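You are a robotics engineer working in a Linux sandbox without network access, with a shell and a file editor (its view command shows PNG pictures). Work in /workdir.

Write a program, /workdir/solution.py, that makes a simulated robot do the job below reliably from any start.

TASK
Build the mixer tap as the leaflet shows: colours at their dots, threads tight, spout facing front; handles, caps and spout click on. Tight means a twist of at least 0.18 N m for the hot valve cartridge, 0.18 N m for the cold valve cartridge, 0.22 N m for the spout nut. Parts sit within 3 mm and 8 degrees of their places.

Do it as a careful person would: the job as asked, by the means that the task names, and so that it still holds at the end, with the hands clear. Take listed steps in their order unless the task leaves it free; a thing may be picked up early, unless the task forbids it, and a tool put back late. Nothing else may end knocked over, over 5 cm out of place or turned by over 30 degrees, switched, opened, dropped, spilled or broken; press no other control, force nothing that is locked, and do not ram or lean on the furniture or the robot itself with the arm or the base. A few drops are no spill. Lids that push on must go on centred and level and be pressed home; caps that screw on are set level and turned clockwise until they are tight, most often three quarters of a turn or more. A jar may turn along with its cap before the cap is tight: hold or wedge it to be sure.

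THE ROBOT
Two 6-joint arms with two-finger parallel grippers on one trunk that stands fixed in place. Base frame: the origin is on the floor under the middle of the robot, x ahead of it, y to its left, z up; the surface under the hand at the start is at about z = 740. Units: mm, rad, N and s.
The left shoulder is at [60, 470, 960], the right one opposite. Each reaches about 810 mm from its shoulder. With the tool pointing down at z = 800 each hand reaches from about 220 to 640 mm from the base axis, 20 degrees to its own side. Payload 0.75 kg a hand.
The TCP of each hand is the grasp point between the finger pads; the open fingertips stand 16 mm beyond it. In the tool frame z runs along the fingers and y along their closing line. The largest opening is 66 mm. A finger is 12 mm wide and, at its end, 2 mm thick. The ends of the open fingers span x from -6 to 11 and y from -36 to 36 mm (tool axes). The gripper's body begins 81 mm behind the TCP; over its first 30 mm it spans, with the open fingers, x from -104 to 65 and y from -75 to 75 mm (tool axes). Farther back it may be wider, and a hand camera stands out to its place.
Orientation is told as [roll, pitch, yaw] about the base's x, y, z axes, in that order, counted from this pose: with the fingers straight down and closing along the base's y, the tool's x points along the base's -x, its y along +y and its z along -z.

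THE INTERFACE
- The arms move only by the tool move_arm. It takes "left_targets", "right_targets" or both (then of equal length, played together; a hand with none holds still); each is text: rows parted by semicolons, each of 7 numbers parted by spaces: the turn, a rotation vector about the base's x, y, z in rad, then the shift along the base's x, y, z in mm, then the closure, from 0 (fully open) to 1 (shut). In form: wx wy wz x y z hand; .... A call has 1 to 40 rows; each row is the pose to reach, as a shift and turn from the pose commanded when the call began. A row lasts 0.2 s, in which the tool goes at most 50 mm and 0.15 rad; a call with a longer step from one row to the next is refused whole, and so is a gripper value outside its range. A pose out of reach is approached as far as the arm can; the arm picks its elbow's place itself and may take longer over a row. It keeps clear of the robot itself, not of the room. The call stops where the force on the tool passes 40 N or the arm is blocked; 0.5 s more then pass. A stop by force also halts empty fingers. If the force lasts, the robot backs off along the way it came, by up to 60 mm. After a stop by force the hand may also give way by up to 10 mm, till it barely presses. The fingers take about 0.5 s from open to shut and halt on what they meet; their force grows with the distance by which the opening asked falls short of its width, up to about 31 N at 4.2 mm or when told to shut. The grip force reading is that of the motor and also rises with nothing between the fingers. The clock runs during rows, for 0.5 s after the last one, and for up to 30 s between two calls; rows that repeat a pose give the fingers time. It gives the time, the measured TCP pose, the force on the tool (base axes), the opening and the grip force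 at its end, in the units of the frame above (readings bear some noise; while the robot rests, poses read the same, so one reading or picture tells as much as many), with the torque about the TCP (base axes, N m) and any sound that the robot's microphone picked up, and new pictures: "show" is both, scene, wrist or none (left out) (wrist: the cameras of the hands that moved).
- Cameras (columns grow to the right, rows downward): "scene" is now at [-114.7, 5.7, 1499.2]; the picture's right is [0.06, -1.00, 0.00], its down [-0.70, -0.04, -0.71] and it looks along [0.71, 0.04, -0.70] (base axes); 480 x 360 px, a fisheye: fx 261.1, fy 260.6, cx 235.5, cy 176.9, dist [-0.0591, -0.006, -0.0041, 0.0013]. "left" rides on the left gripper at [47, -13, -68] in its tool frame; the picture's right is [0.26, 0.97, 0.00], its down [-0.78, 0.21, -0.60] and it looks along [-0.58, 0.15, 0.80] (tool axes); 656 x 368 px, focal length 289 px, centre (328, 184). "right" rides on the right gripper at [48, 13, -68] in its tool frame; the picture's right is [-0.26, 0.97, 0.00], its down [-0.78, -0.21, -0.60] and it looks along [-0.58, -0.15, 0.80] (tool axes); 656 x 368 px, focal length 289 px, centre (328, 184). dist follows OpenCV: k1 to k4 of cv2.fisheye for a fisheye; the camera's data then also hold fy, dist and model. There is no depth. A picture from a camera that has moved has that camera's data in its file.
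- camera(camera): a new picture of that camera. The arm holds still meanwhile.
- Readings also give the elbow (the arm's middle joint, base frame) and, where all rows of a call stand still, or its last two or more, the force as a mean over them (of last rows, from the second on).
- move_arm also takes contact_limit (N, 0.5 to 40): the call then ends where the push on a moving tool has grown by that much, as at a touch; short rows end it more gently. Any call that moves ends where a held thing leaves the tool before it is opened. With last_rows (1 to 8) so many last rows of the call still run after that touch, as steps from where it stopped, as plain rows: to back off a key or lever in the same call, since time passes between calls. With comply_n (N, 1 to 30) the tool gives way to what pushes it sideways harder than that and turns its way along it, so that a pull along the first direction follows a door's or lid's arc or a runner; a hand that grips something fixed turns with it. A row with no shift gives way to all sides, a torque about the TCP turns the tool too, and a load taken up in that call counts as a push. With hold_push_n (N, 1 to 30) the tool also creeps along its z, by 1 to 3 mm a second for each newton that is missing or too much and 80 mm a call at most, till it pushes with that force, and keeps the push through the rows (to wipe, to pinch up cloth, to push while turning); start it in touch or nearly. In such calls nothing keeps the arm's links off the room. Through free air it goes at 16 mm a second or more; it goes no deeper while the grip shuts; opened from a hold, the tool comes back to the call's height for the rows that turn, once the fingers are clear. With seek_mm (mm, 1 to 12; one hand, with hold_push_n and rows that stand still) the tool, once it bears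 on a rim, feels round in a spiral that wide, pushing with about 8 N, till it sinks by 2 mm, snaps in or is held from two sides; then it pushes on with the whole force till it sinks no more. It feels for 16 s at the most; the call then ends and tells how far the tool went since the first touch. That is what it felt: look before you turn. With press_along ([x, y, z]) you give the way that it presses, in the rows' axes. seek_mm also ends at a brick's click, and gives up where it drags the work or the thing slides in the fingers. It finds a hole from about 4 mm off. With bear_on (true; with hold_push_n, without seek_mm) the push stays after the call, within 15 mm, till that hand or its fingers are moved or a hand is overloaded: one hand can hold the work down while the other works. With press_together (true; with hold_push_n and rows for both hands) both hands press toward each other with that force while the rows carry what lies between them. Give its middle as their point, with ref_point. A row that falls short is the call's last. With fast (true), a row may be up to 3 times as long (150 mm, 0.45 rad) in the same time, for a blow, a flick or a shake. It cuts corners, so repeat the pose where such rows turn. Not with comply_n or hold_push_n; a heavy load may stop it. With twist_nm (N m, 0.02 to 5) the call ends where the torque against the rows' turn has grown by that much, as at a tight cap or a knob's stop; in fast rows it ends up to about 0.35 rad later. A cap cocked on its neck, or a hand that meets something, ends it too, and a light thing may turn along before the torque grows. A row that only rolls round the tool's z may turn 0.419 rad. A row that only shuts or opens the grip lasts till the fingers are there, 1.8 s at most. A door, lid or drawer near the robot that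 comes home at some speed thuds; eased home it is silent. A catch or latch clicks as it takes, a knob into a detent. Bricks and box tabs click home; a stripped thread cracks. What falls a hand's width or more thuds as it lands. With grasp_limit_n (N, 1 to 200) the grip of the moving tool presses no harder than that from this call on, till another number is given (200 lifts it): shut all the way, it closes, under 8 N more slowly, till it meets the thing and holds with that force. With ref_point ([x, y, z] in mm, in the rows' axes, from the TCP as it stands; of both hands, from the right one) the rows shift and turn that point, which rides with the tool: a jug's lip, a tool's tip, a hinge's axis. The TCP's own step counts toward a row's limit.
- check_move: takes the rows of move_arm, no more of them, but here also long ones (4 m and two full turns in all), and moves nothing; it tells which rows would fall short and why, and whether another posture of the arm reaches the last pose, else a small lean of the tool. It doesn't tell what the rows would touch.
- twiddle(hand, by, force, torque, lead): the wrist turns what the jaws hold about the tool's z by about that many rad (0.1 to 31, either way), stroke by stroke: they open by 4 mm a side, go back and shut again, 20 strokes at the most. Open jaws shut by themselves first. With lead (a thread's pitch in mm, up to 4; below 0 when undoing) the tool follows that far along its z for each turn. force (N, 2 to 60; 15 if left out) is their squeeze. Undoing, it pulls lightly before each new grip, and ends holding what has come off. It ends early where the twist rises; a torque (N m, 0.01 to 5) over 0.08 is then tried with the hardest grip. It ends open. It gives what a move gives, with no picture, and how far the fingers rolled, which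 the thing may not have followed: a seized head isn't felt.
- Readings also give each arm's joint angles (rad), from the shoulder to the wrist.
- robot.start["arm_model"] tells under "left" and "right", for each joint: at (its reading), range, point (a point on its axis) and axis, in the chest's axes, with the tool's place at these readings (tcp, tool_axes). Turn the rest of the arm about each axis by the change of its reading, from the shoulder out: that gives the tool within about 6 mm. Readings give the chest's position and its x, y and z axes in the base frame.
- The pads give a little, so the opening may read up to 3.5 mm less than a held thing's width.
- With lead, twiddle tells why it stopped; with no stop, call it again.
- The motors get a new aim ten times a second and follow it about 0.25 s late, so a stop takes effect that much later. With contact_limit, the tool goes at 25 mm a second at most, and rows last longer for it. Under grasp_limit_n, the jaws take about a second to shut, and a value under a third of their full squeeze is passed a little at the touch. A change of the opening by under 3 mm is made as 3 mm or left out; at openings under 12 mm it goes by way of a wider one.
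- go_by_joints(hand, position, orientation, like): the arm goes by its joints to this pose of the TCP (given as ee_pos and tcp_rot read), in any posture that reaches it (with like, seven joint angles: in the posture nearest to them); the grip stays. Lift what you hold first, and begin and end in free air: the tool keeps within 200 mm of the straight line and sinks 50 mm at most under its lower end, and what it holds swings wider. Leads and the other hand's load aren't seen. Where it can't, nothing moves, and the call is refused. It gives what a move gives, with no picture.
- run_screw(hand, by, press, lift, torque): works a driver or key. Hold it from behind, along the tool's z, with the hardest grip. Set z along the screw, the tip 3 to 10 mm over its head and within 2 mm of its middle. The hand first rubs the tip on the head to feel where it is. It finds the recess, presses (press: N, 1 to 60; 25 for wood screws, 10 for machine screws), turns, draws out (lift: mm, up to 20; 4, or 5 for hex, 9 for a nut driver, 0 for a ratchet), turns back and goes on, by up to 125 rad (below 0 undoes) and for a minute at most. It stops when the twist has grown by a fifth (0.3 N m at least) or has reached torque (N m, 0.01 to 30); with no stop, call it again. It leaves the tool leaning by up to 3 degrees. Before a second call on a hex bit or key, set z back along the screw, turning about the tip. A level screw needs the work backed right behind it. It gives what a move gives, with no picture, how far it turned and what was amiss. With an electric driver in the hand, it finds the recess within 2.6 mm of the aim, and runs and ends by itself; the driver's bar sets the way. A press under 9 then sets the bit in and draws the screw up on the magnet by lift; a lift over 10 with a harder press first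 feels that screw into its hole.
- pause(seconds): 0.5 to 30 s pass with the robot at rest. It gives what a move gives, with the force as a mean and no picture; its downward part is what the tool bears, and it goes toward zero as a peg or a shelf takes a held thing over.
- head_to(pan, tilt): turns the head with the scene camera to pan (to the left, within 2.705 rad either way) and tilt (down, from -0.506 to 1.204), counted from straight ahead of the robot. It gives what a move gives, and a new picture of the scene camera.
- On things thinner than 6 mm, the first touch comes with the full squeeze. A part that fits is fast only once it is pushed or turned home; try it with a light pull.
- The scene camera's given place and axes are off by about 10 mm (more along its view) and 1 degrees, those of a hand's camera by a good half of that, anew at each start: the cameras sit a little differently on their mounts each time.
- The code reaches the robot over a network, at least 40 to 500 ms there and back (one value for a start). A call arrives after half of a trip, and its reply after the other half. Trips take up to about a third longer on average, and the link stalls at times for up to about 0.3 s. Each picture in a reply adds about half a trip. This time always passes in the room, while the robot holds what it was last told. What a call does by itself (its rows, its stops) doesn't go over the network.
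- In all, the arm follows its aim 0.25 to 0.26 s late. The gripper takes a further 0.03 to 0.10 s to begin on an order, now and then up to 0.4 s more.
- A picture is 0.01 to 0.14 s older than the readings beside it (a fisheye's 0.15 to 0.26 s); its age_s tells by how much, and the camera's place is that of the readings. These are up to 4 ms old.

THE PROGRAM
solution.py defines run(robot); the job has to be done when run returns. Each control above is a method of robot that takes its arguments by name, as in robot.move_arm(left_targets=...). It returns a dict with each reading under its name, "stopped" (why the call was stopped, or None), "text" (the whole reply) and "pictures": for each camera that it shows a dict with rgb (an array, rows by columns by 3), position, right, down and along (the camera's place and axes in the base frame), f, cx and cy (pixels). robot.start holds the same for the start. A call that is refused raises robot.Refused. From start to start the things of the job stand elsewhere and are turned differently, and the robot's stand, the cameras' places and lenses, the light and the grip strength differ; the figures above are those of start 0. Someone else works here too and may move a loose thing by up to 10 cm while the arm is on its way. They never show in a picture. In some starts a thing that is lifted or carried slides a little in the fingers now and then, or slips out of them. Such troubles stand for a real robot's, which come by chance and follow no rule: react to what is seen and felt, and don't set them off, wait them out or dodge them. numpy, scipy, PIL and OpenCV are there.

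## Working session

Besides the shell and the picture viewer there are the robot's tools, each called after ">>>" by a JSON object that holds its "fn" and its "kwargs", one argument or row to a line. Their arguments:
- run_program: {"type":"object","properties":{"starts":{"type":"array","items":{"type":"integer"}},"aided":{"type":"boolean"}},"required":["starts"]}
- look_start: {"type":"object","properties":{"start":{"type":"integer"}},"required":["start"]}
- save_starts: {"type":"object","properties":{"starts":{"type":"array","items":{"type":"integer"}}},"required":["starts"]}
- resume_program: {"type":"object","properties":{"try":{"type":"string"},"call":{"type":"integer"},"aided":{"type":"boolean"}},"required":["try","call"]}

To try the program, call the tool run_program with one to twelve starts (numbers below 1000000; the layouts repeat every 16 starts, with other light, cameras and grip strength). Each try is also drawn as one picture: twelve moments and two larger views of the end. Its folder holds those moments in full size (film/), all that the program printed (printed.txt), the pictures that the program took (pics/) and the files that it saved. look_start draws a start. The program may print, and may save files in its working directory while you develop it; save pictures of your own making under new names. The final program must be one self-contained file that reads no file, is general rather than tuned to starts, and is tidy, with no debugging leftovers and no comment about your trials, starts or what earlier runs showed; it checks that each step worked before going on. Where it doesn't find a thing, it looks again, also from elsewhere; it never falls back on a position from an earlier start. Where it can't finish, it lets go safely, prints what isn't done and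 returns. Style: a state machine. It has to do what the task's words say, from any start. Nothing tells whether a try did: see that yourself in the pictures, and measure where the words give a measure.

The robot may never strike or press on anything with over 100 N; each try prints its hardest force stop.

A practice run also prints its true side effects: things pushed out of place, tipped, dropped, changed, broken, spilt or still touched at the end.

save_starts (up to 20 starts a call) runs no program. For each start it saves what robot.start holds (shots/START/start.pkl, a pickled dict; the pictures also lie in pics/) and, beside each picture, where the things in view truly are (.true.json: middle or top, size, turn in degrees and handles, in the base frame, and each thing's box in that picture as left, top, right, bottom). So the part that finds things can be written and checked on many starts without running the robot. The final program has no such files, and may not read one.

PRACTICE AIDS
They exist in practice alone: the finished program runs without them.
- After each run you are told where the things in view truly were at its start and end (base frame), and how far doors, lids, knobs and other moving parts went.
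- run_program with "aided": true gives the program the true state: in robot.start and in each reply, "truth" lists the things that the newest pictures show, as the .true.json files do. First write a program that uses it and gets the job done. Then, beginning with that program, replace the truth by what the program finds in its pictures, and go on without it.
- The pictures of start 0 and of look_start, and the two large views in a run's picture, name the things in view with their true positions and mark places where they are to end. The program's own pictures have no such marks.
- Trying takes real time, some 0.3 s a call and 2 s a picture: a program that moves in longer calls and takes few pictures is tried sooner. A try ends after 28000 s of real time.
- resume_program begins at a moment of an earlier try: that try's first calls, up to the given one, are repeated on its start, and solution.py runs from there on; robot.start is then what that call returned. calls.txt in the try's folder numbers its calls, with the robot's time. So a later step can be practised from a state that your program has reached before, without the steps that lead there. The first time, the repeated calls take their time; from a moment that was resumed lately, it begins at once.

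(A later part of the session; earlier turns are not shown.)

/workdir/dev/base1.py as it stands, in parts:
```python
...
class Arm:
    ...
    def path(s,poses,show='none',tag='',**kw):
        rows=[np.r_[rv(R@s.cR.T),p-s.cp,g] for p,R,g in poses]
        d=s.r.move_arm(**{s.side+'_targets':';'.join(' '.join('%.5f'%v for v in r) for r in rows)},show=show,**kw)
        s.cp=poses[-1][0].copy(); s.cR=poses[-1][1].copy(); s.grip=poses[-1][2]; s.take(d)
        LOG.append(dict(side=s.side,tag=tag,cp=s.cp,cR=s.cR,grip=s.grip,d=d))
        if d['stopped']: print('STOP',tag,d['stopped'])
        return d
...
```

View /workdir/pics/m3.png

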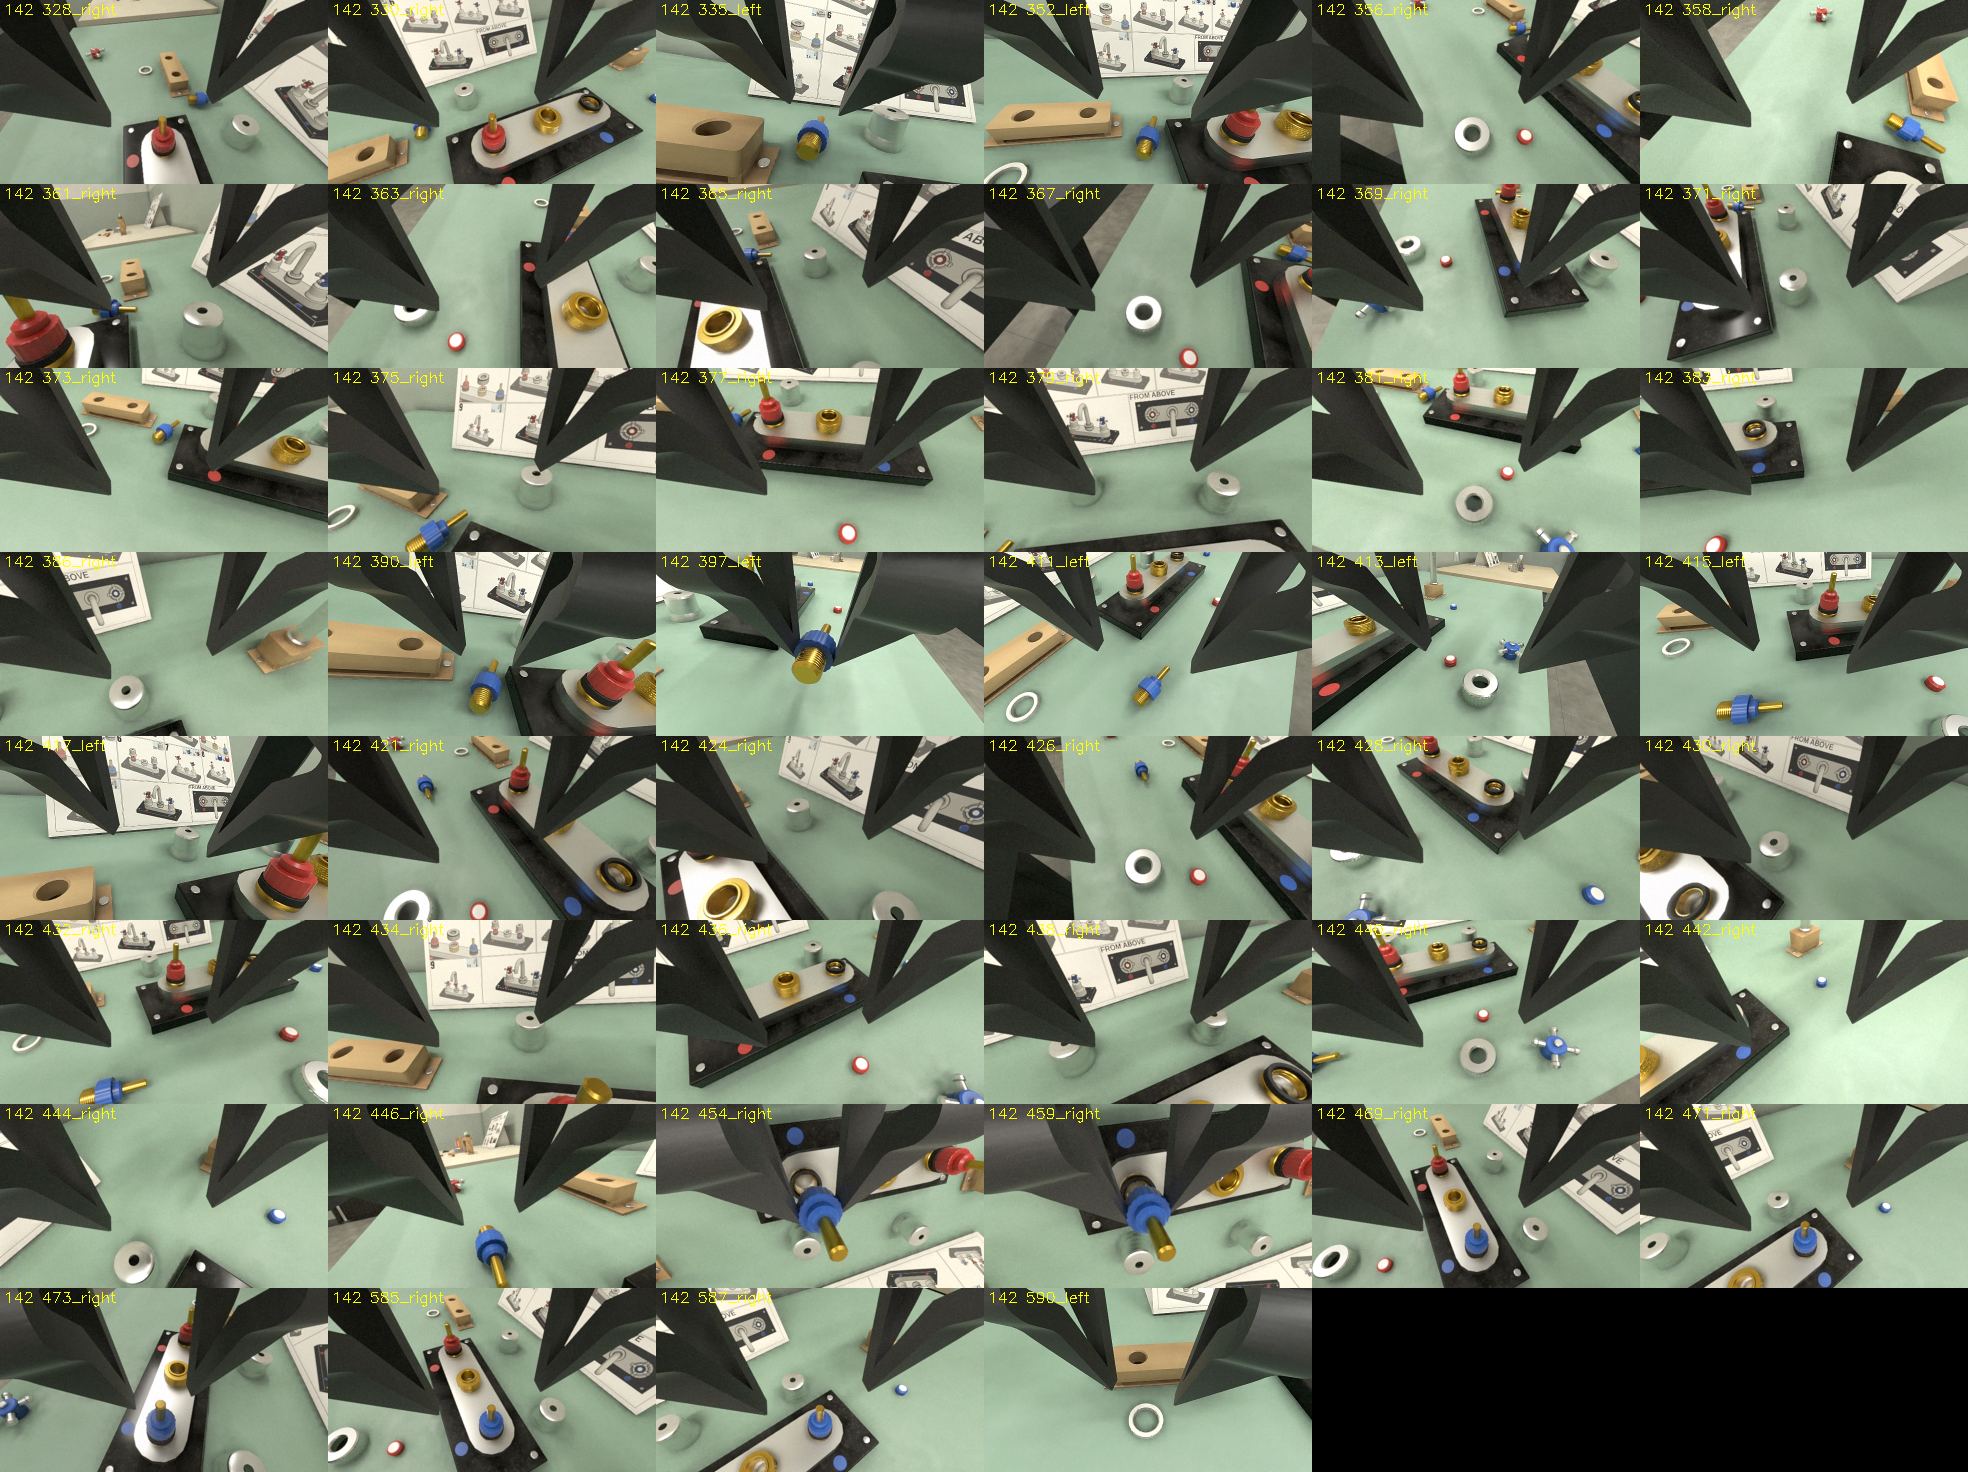

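>>> {"fn": "run_program", "kwargs": {
  "starts": [153,154,155,156,157,158,159,160,161,162,163,164]
}}

```text
start 153: the program ran to its end; ended at 1787 s after 824 calls; force stops 0; side effects: none; picture: runs/081_start153/film.png
truly, at the start (base frame, mm): valve seal middle [295.0, 57.0, 743.0], turned -19.0 degrees; chrome shroud middle [626.0, -31.0, 759.0], turned -50.0 degrees; valve seal middle [634.0, 113.0, 743.0], turned 175.0 degrees; chrome shroud middle [499.0, -105.0, 759.0], turned -11.0 degrees; nylon gland ring middle [326.0, -7.0, 743.0], turned 14.0 degrees; spout nut middle [572.0, 158.0, 750.0], turned -62.0 degrees; swan neck spout middle [539.0, -210.0, 835.0], turned -90.0 degrees; hot valve cartridge middle [392.0, 56.0, 753.0], turned -130.0 degrees; cold valve cartridge middle [537.0, 473.0, 753.0], turned -122.0 degrees; hot cross handle middle [411.0, 365.0, 755.0], turned 150.0 degrees; cold cross handle middle [369.0, -135.0, 755.0], turned 55.0 degrees; hot index cap middle [333.0, 341.0, 746.0], turned -170.0 degrees; leaflet middle [796.0, 184.0, 873.0], turned -85.0 degrees
truly, at the end (base frame, mm): chrome shroud middle [490.0, 25.0, 801.0], turned -69.0 degrees; chrome shroud middle [491.0, 176.0, 801.0], turned 98.0 degrees; spout nut middle [490.0, 100.0, 798.0], turned -70.0 degrees; swan neck spout middle [451.0, 100.0, 865.0], turned -89.0 degrees; hot cross handle middle [490.0, 176.0, 841.0], turned 90.0 degrees; cold cross handle middle [490.0, 24.0, 841.0], turned -90.0 degrees; cold index cap middle [490.0, 24.0, 856.0], turned -132.0 degrees
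FETCH: the seal is not where it was
INSERT: the blue cartridge does not go in

start 154: the program ran to its end; ended at 1752 s after 820 calls; force stops 0; side effects: none; picture: runs/081_start154/film.png
truly, at the start (base frame, mm): valve seal middle [620.0, 137.0, 743.0], turned -10.0 degrees; chrome shroud middle [605.0, 361.0, 759.0], turned 114.0 degrees; valve seal middle [527.0, 192.0, 743.0], turned 78.0 degrees; chrome shroud middle [514.0, -117.0, 759.0], turned -17.0 degrees; nylon gland ring middle [588.0, -25.0, 743.0], turned 145.0 degrees; spout nut middle [412.0, -265.0, 750.0], turned -78.0 degrees; swan neck spout middle [489.0, -210.0, 835.0], turned -90.0 degrees; hot valve cartridge middle [589.0, 84.0, 753.0], turned 106.0 degrees; cold valve cartridge middle [563.0, 489.0, 753.0], turned -47.0 degrees; hot cross handle middle [296.0, 258.0, 755.0], turned -56.0 degrees; cold cross handle middle [290.0, -123.0, 755.0], turned 117.0 degrees
truly, at the end (base frame, mm): chrome shroud middle [441.0, 176.0, 801.0], turned 85.0 degrees; chrome shroud middle [440.0, 24.0, 801.0], turned 63.0 degrees; spout nut middle [440.0, 100.0, 798.0], turned -158.0 degrees; swan neck spout middle [401.0, 99.0, 865.0], turned -88.0 degrees; hot cross handle middle [440.0, 176.0, 841.0], turned -90.0 degrees; cold cross handle middle [440.0, 24.0, 841.0], turned -90.0 degrees; cold index cap middle [440.0, 24.0, 856.0], turned 47.0 degrees

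start 155: the program ran to its end; ended at 1619 s after 846 calls; force stops 0; side effects: none; picture: runs/081_start155/film.png
truly, at the start (base frame, mm): valve seal middle [418.0, 287.0, 743.0], turned -85.0 degrees; chrome shroud middle [289.0, 288.0, 759.0], turned 179.0 degrees; valve seal middle [621.0, 132.0, 743.0], turned 121.0 degrees; chrome shroud middle [484.0, -156.0, 759.0], turned -178.0 degrees; nylon gland ring middle [412.0, -154.0, 743.0], turned 154.0 degrees; spout nut middle [379.0, -8.0, 750.0], turned -56.0 degrees; swan neck spout middle [539.0, -260.0, 835.0], turned -90.0 degrees; hot valve cartridge middle [355.0, 169.0, 753.0], turned -87.0 degrees; cold valve cartridge middle [471.0, 453.0, 754.0], turned -43.0 degrees; hot cross handle middle [613.0, 244.0, 755.0], turned 75.0 degrees; cold cross handle middle [311.0, -103.0, 755.0], turned 58.0 degrees; hot index cap middle [384.0, 75.0, 746.0], turned -176.0 degrees
truly, at the end (base frame, mm): chrome shroud middle [490.0, 126.0, 801.0], turned 80.0 degrees; chrome shroud middle [490.0, -27.0, 801.0], turned -128.0 degrees; spout nut middle [490.0, 50.0, 798.0], turned -53.0 degrees; swan neck spout middle [451.0, 50.0, 865.0], turned -89.0 degrees; hot cross handle middle [490.0, 126.0, 841.0], turned 0.0 degrees; cold cross handle middle [490.0, -26.0, 841.0], turned -89.0 degrees; hot index cap middle [490.0, 126.0, 856.0], turned 174.0 degrees; cold index cap middle [490.0, -26.0, 856.0], turned -147.0 degrees

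start 156: the program ran to its end; ended at 2026 s after 870 calls; force stops 0; side effects: none; picture: runs/081_start156/film.png
truly, at the start (base frame, mm): chrome shroud middle [300.0, 158.0, 759.0], turned -143.0 degrees; chrome shroud middle [337.0, -252.0, 759.0], turned 60.0 degrees; nylon gland ring middle [631.0, 63.0, 743.0], turned -85.0 degrees; spout nut middle [644.0, -70.0, 750.0], turned -36.0 degrees; swan neck spout middle [539.0, -260.0, 835.0], turned -90.0 degrees; hot valve cartridge middle [409.0, 181.0, 753.0], turned 144.0 degrees; cold valve cartridge middle [645.0, 319.0, 753.0], turned 150.0 degrees; hot cross handle middle [392.0, 362.0, 755.0], turned 72.0 degrees; cold cross handle middle [356.0, -62.0, 755.0], turned -60.0 degrees; hot index cap middle [672.0, 260.0, 746.0], turned -119.0 degrees; cold index cap middle [421.0, 71.0, 746.0], turned -4.0 degrees
truly, at the end (base frame, mm): chrome shroud middle [490.0, 126.0, 801.0], turned -54.0 degrees; chrome shroud middle [490.0, -26.0, 801.0], turned -131.0 degrees; spout nut middle [490.0, 50.0, 798.0], turned -60.0 degrees; swan neck spout middle [451.0, 49.0, 865.0], turned -89.0 degrees; hot cross handle middle [490.0, 126.0, 841.0], turned -90.0 degrees; cold cross handle middle [490.0, -26.0, 841.0], turned 0.0 degrees; cold index cap middle [490.0, -26.0, 856.0], turned -61.0 degrees

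start 157: the program ran to its end; ended at 2079 s after 1064 calls; force stops 0; side effects: none; picture: runs/081_start157/film.png
truly, at the start (base frame, mm): valve seal middle [505.0, -177.0, 743.0], turned -157.0 degrees; chrome shroud middle [365.0, 97.0, 759.0], turned -44.0 degrees; chrome shroud middle [474.0, -281.0, 759.0], turned 16.0 degrees; nylon gland ring middle [648.0, 129.0, 743.0], turned 132.0 degrees; spout nut middle [663.0, -112.0, 750.0], turned -142.0 degrees; swan neck spout middle [589.0, -310.0, 835.0], turned -90.0 degrees; hot valve cartridge middle [472.0, 368.0, 753.0], turned -177.0 degrees; cold valve cartridge middle [427.0, 195.0, 753.0], turned 94.0 degrees; hot cross handle middle [598.0, 405.0, 755.0], turned -8.0 degrees; cold cross handle middle [355.0, -95.0, 755.0], turned 118.0 degrees; hot index cap middle [517.0, 240.0, 746.0], turned -15.0 degrees; cold index cap middle [681.0, -242.0, 746.0], turned 48.0 degrees
truly, at the end (base frame, mm): chrome shroud middle [540.0, 77.0, 801.0], turned 27.0 degrees; chrome shroud middle [540.0, -76.0, 801.0], turned 117.0 degrees; nylon gland ring middle [540.0, 0.0, 801.0], turned 101.0 degrees; spout nut middle [540.0, 0.0, 798.0], turned -150.0 degrees; swan neck spout middle [501.0, -1.0, 865.0], turned -89.0 degrees; hot cross handle middle [540.0, 76.0, 841.0], turned -90.0 degrees; cold cross handle middle [540.0, -76.0, 841.0], turned 180.0 degrees; hot index cap middle [540.0, 76.0, 856.0], turned 26.0 degrees; cold index cap middle [540.0, -76.0, 856.0], turned 78.0 degrees

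start 158: the program ran to its end; ended at 1591 s after 858 calls; force stops 0; side effects: none; picture: runs/081_start158/film.png
truly, at the start (base frame, mm): valve seal middle [400.0, 0.0, 743.0], turned 89.0 degrees; chrome shroud middle [610.0, -65.0, 759.0], turned -65.0 degrees; valve seal middle [570.0, -323.0, 743.0], turned 57.0 degrees; chrome shroud middle [579.0, -237.0, 759.0], turned -39.0 degrees; nylon gland ring middle [488.0, 150.0, 743.0], turned 107.0 degrees; spout nut middle [307.0, -151.0, 750.0], turned -124.0 degrees; swan neck spout middle [539.0, -460.0, 835.0], turned -90.0 degrees; hot valve cartridge middle [294.0, 51.0, 753.0], turned 46.0 degrees; cold valve cartridge middle [586.0, 15.0, 753.0], turned 168.0 degrees; hot cross handle middle [356.0, 258.0, 755.0], turned -152.0 degrees; cold cross handle middle [283.0, -244.0, 755.0], turned -36.0 degrees; hot index cap middle [366.0, -182.0, 746.0], turned 108.0 degrees; cold index cap middle [472.0, -392.0, 746.0], turned 178.0 degrees
truly, at the end (base frame, mm): chrome shroud middle [490.0, -226.0, 801.0], turned -55.0 degrees; chrome shroud middle [490.0, -73.0, 801.0], turned -38.0 degrees; spout nut middle [490.0, -150.0, 798.0], turned -167.0 degrees; swan neck spout middle [451.0, -150.0, 865.0], turned -89.0 degrees; hot cross handle middle [490.0, -74.0, 841.0], turned 90.0 degrees; cold cross handle middle [490.0, -226.0, 841.0], turned 0.0 degrees; hot index cap middle [490.0, -74.0, 856.0], turned 28.0 degrees
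INSERT: the shroud does not go in

start 159: the program ran to its end; ended at 1799 s after 959 calls; force stops 0; side effects: none; picture: runs/081_start159/film.png
truly, at the start (base frame, mm): valve seal middle [378.0, 36.0, 743.0], turned 108.0 degrees; chrome shroud middle [298.0, 95.0, 759.0], turned 149.0 degrees; chrome shroud middle [391.0, -33.0, 759.0], turned -132.0 degrees; nylon gland ring middle [570.0, -210.0, 743.0], turned 58.0 degrees; spout nut middle [585.0, -118.0, 750.0], turned -178.0 degrees; swan neck spout middle [539.0, -310.0, 835.0], turned -90.0 degrees; hot valve cartridge middle [307.0, 248.0, 753.0], turned -75.0 degrees; cold valve cartridge middle [574.0, 36.0, 753.0], turned -152.0 degrees; hot cross handle middle [611.0, 197.0, 755.0], turned 134.0 degrees; cold cross handle middle [322.0, -141.0, 755.0], turned 75.0 degrees; hot index cap middle [598.0, 277.0, 746.0], turned -13.0 degrees; cold index cap middle [637.0, -226.0, 746.0], turned -115.0 degrees
truly, at the end (base frame, mm): chrome shroud middle [490.0, 76.0, 801.0], turned -143.0 degrees; chrome shroud middle [491.0, -76.0, 801.0], turned -176.0 degrees; nylon gland ring middle [490.0, 0.0, 801.0], turned 122.0 degrees; spout nut middle [490.0, 0.0, 798.0], turned 162.0 degrees; swan neck spout middle [451.0, -1.0, 865.0], turned -89.0 degrees; hot cross handle middle [490.0, 76.0, 841.0], turned 90.0 degrees; cold cross handle middle [490.0, -76.0, 841.0], turned 0.0 degrees; hot index cap middle [490.0, 76.0, 856.0], turned -42.0 degrees; cold index cap middle [490.0, -76.0, 856.0], turned -75.0 degrees
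FETCH: the shroud is not where it was

start 160: the program ran to its end; ended at 1667 s after 828 calls; force stops 0; side effects: none; picture: runs/081_start160/film.png
truly, at the start (base frame, mm): valve seal middle [314.0, 230.0, 743.0], turned -159.0 degrees; chrome shroud middle [598.0, 248.0, 759.0], turned -87.0 degrees; valve seal middle [335.0, 144.0, 743.0], turned 151.0 degrees; chrome shroud middle [291.0, -142.0, 759.0], turned -52.0 degrees; nylon gland ring middle [474.0, 325.0, 743.0], turned 135.0 degrees; spout nut middle [617.0, -309.0, 750.0], turned -172.0 degrees; swan neck spout middle [539.0, -210.0, 835.0], turned -90.0 degrees; hot valve cartridge middle [645.0, 377.0, 753.0], turned 123.0 degrees; cold valve cartridge middle [414.0, 149.0, 757.0], turned 141.0 degrees; hot cross handle middle [644.0, 101.0, 755.0], turned -165.0 degrees; cold cross handle middle [334.0, -47.0, 755.0], turned 126.0 degrees; hot index cap middle [459.0, 435.0, 746.0], turned 106.0 degrees; cold index cap middle [370.0, 92.0, 746.0], turned -59.0 degrees
truly, at the end (base frame, mm): chrome shroud middle [490.0, 176.0, 801.0], turned -97.0 degrees; chrome shroud middle [490.0, 24.0, 801.0], turned 98.0 degrees; spout nut middle [490.0, 100.0, 798.0], turned -127.0 degrees; swan neck spout middle [451.0, 99.0, 865.0], turned -88.0 degrees; hot cross handle middle [490.0, 176.0, 841.0], turned -88.0 degrees; cold cross handle middle [490.0, 24.0, 841.0], turned 178.0 degrees; cold index cap middle [490.0, 24.0, 856.0], turned -122.0 degrees

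start 161: the program ran to its end; ended at 1734 s after 837 calls; force stops 0; side effects: none; picture: runs/081_start161/film.png
truly, at the start (base frame, mm): valve seal middle [601.0, -165.0, 743.0], turned 35.0 degrees; chrome shroud middle [371.0, -180.0, 759.0], turned 60.0 degrees; valve seal middle [345.0, -57.0, 743.0], turned -18.0 degrees; chrome shroud middle [626.0, -240.0, 759.0], turned -161.0 degrees; nylon gland ring middle [337.0, -379.0, 743.0], turned 126.0 degrees; spout nut middle [496.0, -343.0, 750.0], turned -104.0 degrees; swan neck spout middle [539.0, -460.0, 835.0], turned -90.0 degrees; hot valve cartridge middle [324.0, 174.0, 753.0], turned 149.0 degrees; cold valve cartridge middle [263.0, 84.0, 753.0], turned -32.0 degrees; hot cross handle middle [435.0, 252.0, 755.0], turned 9.0 degrees; cold cross handle middle [602.0, -363.0, 755.0], turned 38.0 degrees; cold index cap middle [669.0, -352.0, 746.0], turned 79.0 degrees; leaflet middle [774.0, -25.0, 873.0], turned -92.0 degrees
truly, at the end (base frame, mm): chrome shroud middle [491.0, -73.0, 801.0], turned -20.0 degrees; chrome shroud middle [491.0, -226.0, 801.0], turned -124.0 degrees; nylon gland ring middle [490.0, -149.0, 801.0], turned -135.0 degrees; spout nut middle [490.0, -150.0, 798.0], turned -112.0 degrees; swan neck spout middle [451.0, -151.0, 865.0], turned -89.0 degrees; hot cross handle middle [490.0, -74.0, 841.0], turned -89.0 degrees; cold cross handle middle [490.0, -226.0, 841.0], turned 1.0 degrees; hot index cap middle [490.0, -74.0, 856.0], turned -80.0 degrees

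start 162: the program ran to its end; ended at 2264 s after 922 calls; force stops 0; side effects: none; picture: runs/081_start162/film.png
truly, at the start (base frame, mm): valve seal middle [429.0, 345.0, 743.0], turned 142.0 degrees; chrome shroud middle [647.0, 362.0, 759.0], turned -46.0 degrees; valve seal middle [427.0, -137.0, 743.0], turned 47.0 degrees; chrome shroud middle [370.0, -253.0, 759.0], turned 178.0 degrees; nylon gland ring middle [520.0, -179.0, 743.0], turned -3.0 degrees; spout nut middle [698.0, -201.0, 750.0], turned -91.0 degrees; swan neck spout middle [539.0, -260.0, 835.0], turned -90.0 degrees; hot valve cartridge middle [444.0, 434.0, 753.0], turned 127.0 degrees; cold valve cartridge middle [506.0, 208.0, 753.0], turned 150.0 degrees; hot cross handle middle [333.0, 201.0, 755.0], turned -49.0 degrees; cold cross handle middle [283.0, -227.0, 755.0], turned -32.0 degrees; hot index cap middle [590.0, 57.0, 746.0], turned -103.0 degrees; cold index cap middle [599.0, -54.0, 746.0], turned -41.0 degrees
truly, at the end (base frame, mm): valve seal middle [490.0, 126.0, 790.0], turned -123.0 degrees; chrome shroud middle [647.0, 362.0, 759.0], turned -46.0 degrees; valve seal middle [490.0, -26.0, 790.0], turned 120.0 degrees; chrome shroud middle [370.0, -253.0, 759.0], turned 178.0 degrees; nylon gland ring middle [492.0, 78.0, 794.0], turned 92.0 degrees; spout nut middle [698.0, -201.0, 750.0], turned -91.0 degrees; swan neck spout middle [539.0, -260.0, 835.0], turned -90.0 degrees; hot valve cartridge middle [490.0, 126.0, 809.0], turned 155.0 degrees; cold valve cartridge middle [490.0, -26.0, 809.0], turned -173.0 degrees; hot cross handle middle [268.0, 198.0, 755.0], turned -49.0 degrees; cold cross handle middle [283.0,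 -227.0, 755.0], turned -32.0 degrees; cold index cap middle [599.0, -54.0, 746.0], turned -41.0 degrees
INSERT: the red cartridge does not go in
INSPECT: the gland ring does not sit on the tap
FETCH: the left fingers did not close well on the part
FETCH: the gland ring is not where it was
SURVEY: the gland ring was not found
SURVEY: the gland ring was not found
SURVEY: the gland ring was not found
SURVEY: the gland ring was not found
SURVEY: the gland ring was not found
SURVEY: the gland ring was not found
SURVEY: the gland ring was not found
SURVEY: the gland ring was not found
SURVEY: the gland ring was not found
SURVEY: the gland ring was not found
SURVEY: the gland ring was not found
SURVEY: the gland ring was not found
Not done: the gland ring
Not done: the nut
Not done: the shroud
Not done: the shroud
Not done: the red handle
Not done: the blue handle
Not done: the red cap
Not done: the blue cap
Not done: the spout

start 163: the program ran to its end; ended at 1753 s after 927 calls; force stops 1, the hardest at 40 N; side effects: none; picture: runs/081_start163/film.png
truly, at the start (base frame, mm): valve seal middle [289.0, 185.0, 743.0], turned 174.0 degrees; chrome shroud middle [312.0, 5.0, 759.0], turned -98.0 degrees; valve seal middle [393.0, 41.0, 743.0], turned 17.0 degrees; chrome shroud middle [427.0, -182.0, 759.0], turned -141.0 degrees; nylon gland ring middle [419.0, 288.0, 743.0], turned -18.0 degrees; spout nut middle [367.0, 149.0, 750.0], turned -75.0 degrees; swan neck spout middle [539.0, -260.0, 835.0], turned -90.0 degrees; hot valve cartridge middle [595.0, 383.0, 753.0], turned 85.0 degrees; cold valve cartridge middle [577.0, 21.0, 753.0], turned 3.0 degrees; hot cross handle middle [624.0, 150.0, 755.0], turned -142.0 degrees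; cold cross handle middle [287.0, -266.0, 755.0], turned -20.0 degrees; hot index cap middle [627.0, 225.0, 746.0], turned -112.0 degrees; cold index cap middle [527.0, -165.0, 746.0], turned 125.0 degrees
truly, at the end (base frame, mm): chrome shroud middle [491.0, 127.0, 801.0], turned -82.0 degrees; chrome shroud middle [489.0, -27.0, 801.0], turned 31.0 degrees; spout nut middle [490.0, 50.0, 798.0], turned 88.0 degrees; swan neck spout middle [451.0, 49.0, 865.0], turned -89.0 degrees; hot cross handle middle [490.0, 126.0, 841.0], turned -180.0 degrees; cold cross handle middle [490.0, -26.0, 841.0], turned 180.0 degrees; hot index cap middle [490.0, 126.0, 856.0], turned -129.0 degrees; cold index cap middle [490.0, -26.0, 856.0], turned -152.0 degrees
FETCH: the seal is not where it was
INSERT: the right arm was stopped: stopped in row 2 (right hand): the force on the tool passed its limit at 40 N (the readings are from after the stop); the commanded pose is now the measured one

start 164: the program ran to its end; ended at 1888 s after 899 calls; force stops 1, the hardest at 41 N; side effects: none; picture: runs/081_start164/film.png
truly, at the start (base frame, mm): chrome shroud middle [427.0, 458.0, 759.0], turned 64.0 degrees; chrome shroud middle [441.0, -91.0, 759.0], turned 30.0 degrees; nylon gland ring middle [432.0, 334.0, 743.0], turned -37.0 degrees; spout nut middle [353.0, 205.0, 750.0], turned -152.0 degrees; swan neck spout middle [539.0, -160.0, 835.0], turned -90.0 degrees; hot valve cartridge middle [406.0, 89.0, 753.0], turned 13.0 degrees; cold valve cartridge middle [610.0, 436.0, 753.0], turned 131.0 degrees; hot cross handle middle [316.0, 438.0, 755.0], turned 5.0 degrees; cold cross handle middle [574.0, -44.0, 755.0], turned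 0.0 degrees; cold index cap middle [369.0, 101.0, 746.0], turned 8.0 degrees; leaflet middle [759.0, 165.0, 873.0], turned -88.0 degrees
truly, at the end (base frame, mm): chrome shroud middle [491.0, 226.0, 801.0], turned 34.0 degrees; chrome shroud middle [490.0, 74.0, 801.0], turned 78.0 degrees; spout nut middle [490.0, 150.0, 798.0], turned -160.0 degrees; swan neck spout middle [451.0, 150.0, 865.0], turned -91.0 degrees; hot cross handle middle [490.0, 226.0, 841.0], turned 1.0 degrees; cold cross handle middle [490.0, 74.0, 841.0], turned 0.0 degrees; cold index cap middle [490.0, 74.0, 856.0], turned -31.0 degrees
FETCH: the seal is not where it was
INSERT: the shroud does not go in
INSERT: the blue handle does not go in
INSERT: the blue handle does not go in
INSERT: the left arm was stopped: stopped in row 3 (left hand): the force on the tool passed its limit at 41 N (the readings are from after the stop); the commanded pose is now the measured one
```

```bash
cd /workdir; ls runs/081_start162/pics | grep png | sort -n | tr '\n' ' ' | cut -c1-1900; cat > dev/seq.py <<'E'
import sys, glob, cv2, numpy as np, os
def tile(f):
    im=cv2.imread(f)[::-1,::-1].astype(np.float32)
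    im=(255*(im/np.percentile(im,99.5)).clip(0,1)**.8).astype(np.uint8)
    im=np.ascontiguousarray(im[68:368,88:568]); cv2.putText(im,os.path.basename(f)[:-4],(3,14),0,.5,(0,255,255),1); return im
fs=sorted(glob.glob(f'/workdir/runs/{sys.argv[1]}/pics/*.png'), key=lambda f:int(os.path.basename(f).split('_')[0]))
X=[tile(f) for f in fs if 'scene' not in f and int(sys.argv[2])<=int(os.path.basename(f).split('_')[0])<=int(sys.argv[3])]
while len(X)%4: X.append(np.zeros_like(X[0]))
cv2.imwrite('/workdir/pics/m3.png',np.vstack([np.hstack(X[i:i+4]) for i in range(0,len(X),4)]))
E
```

```text
000_left.png 000_right.png 000_scene.png 004_scene.png 007_left.png 008_left.png 010_left.png 011_left.png 012_left.png 015_left.png 018_left.png 023_right.png 024_right.png 026_right.png 027_right.png 028_right.png 031_right.png 034_right.png 037_right.png 040_scene.png 043_left.png 045_left.png 048_left.png 050_left.png 053_left.png 059_right.png 061_right.png 064_right.png 070_left.png 081_left.png 095_left.png 103_left.png 107_left.png 119_left.png 122_left.png 127_right.png 135_right.png 141_right.png 152_right.png 154_right.png 159_left.png 168_left.png 173_left.png 183_left.png 188_left.png 198_left.png 200_left.png 203_left.png 317_left.png 319_left.png 322_left.png 329_left.png 337_left.png 349_left.png 351_left.png 356_right.png 497_right.png 499_right.png 501_right.png 509_right.png 512_right.png 523_right.png 525_right.png 527_right.png 529_right.png 534_scene.png 536_left.png 538_left.png 540_left.png 549_scene.png 552_left.png 557_scene.png 559_left.png 561_left.png 563_left.png 565_left.png 568_right.png 570_right.png 573_left.png 575_left.png 578_left.png 580_left.png 584_right.png 586_right.png 591_scene.png 593_left.png 595_left.png 597_left.png 599_left.png 603_right.png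 605_right.png 609_left.png 612_left.png 614_left.png 616_left.png 620_right.png 622_right.png 627_scene.png 629_left.png 631_left.png 633_left.png 635_left.png 639_right.png 641_right.png 645_left.png 647_left.png 650_left.png 652_left.png 656_right.png 658_right.png 663_scene.png 665_left.png 667_left.png 669_left.png 671_left.png 675_right.png 677_right.png 681_left.png 683_left.png 685_left.png 687_left.png 692_right.png 694_right.png 699_scene.png 701_left.png 703_left.png 705_left.png 707_left.png 711_right.png 713_right.png 717_left.png 719_left.png 721_left.png 723_left.png 728_right.png 730_right.png 735_scene.png 737_left.png 739_left.png 741_left.png 743_left.png 747_right
```

```bash
cd /workdir; python3 dev/seq.py 081_start162 499 570
```

```text
(no output)
```

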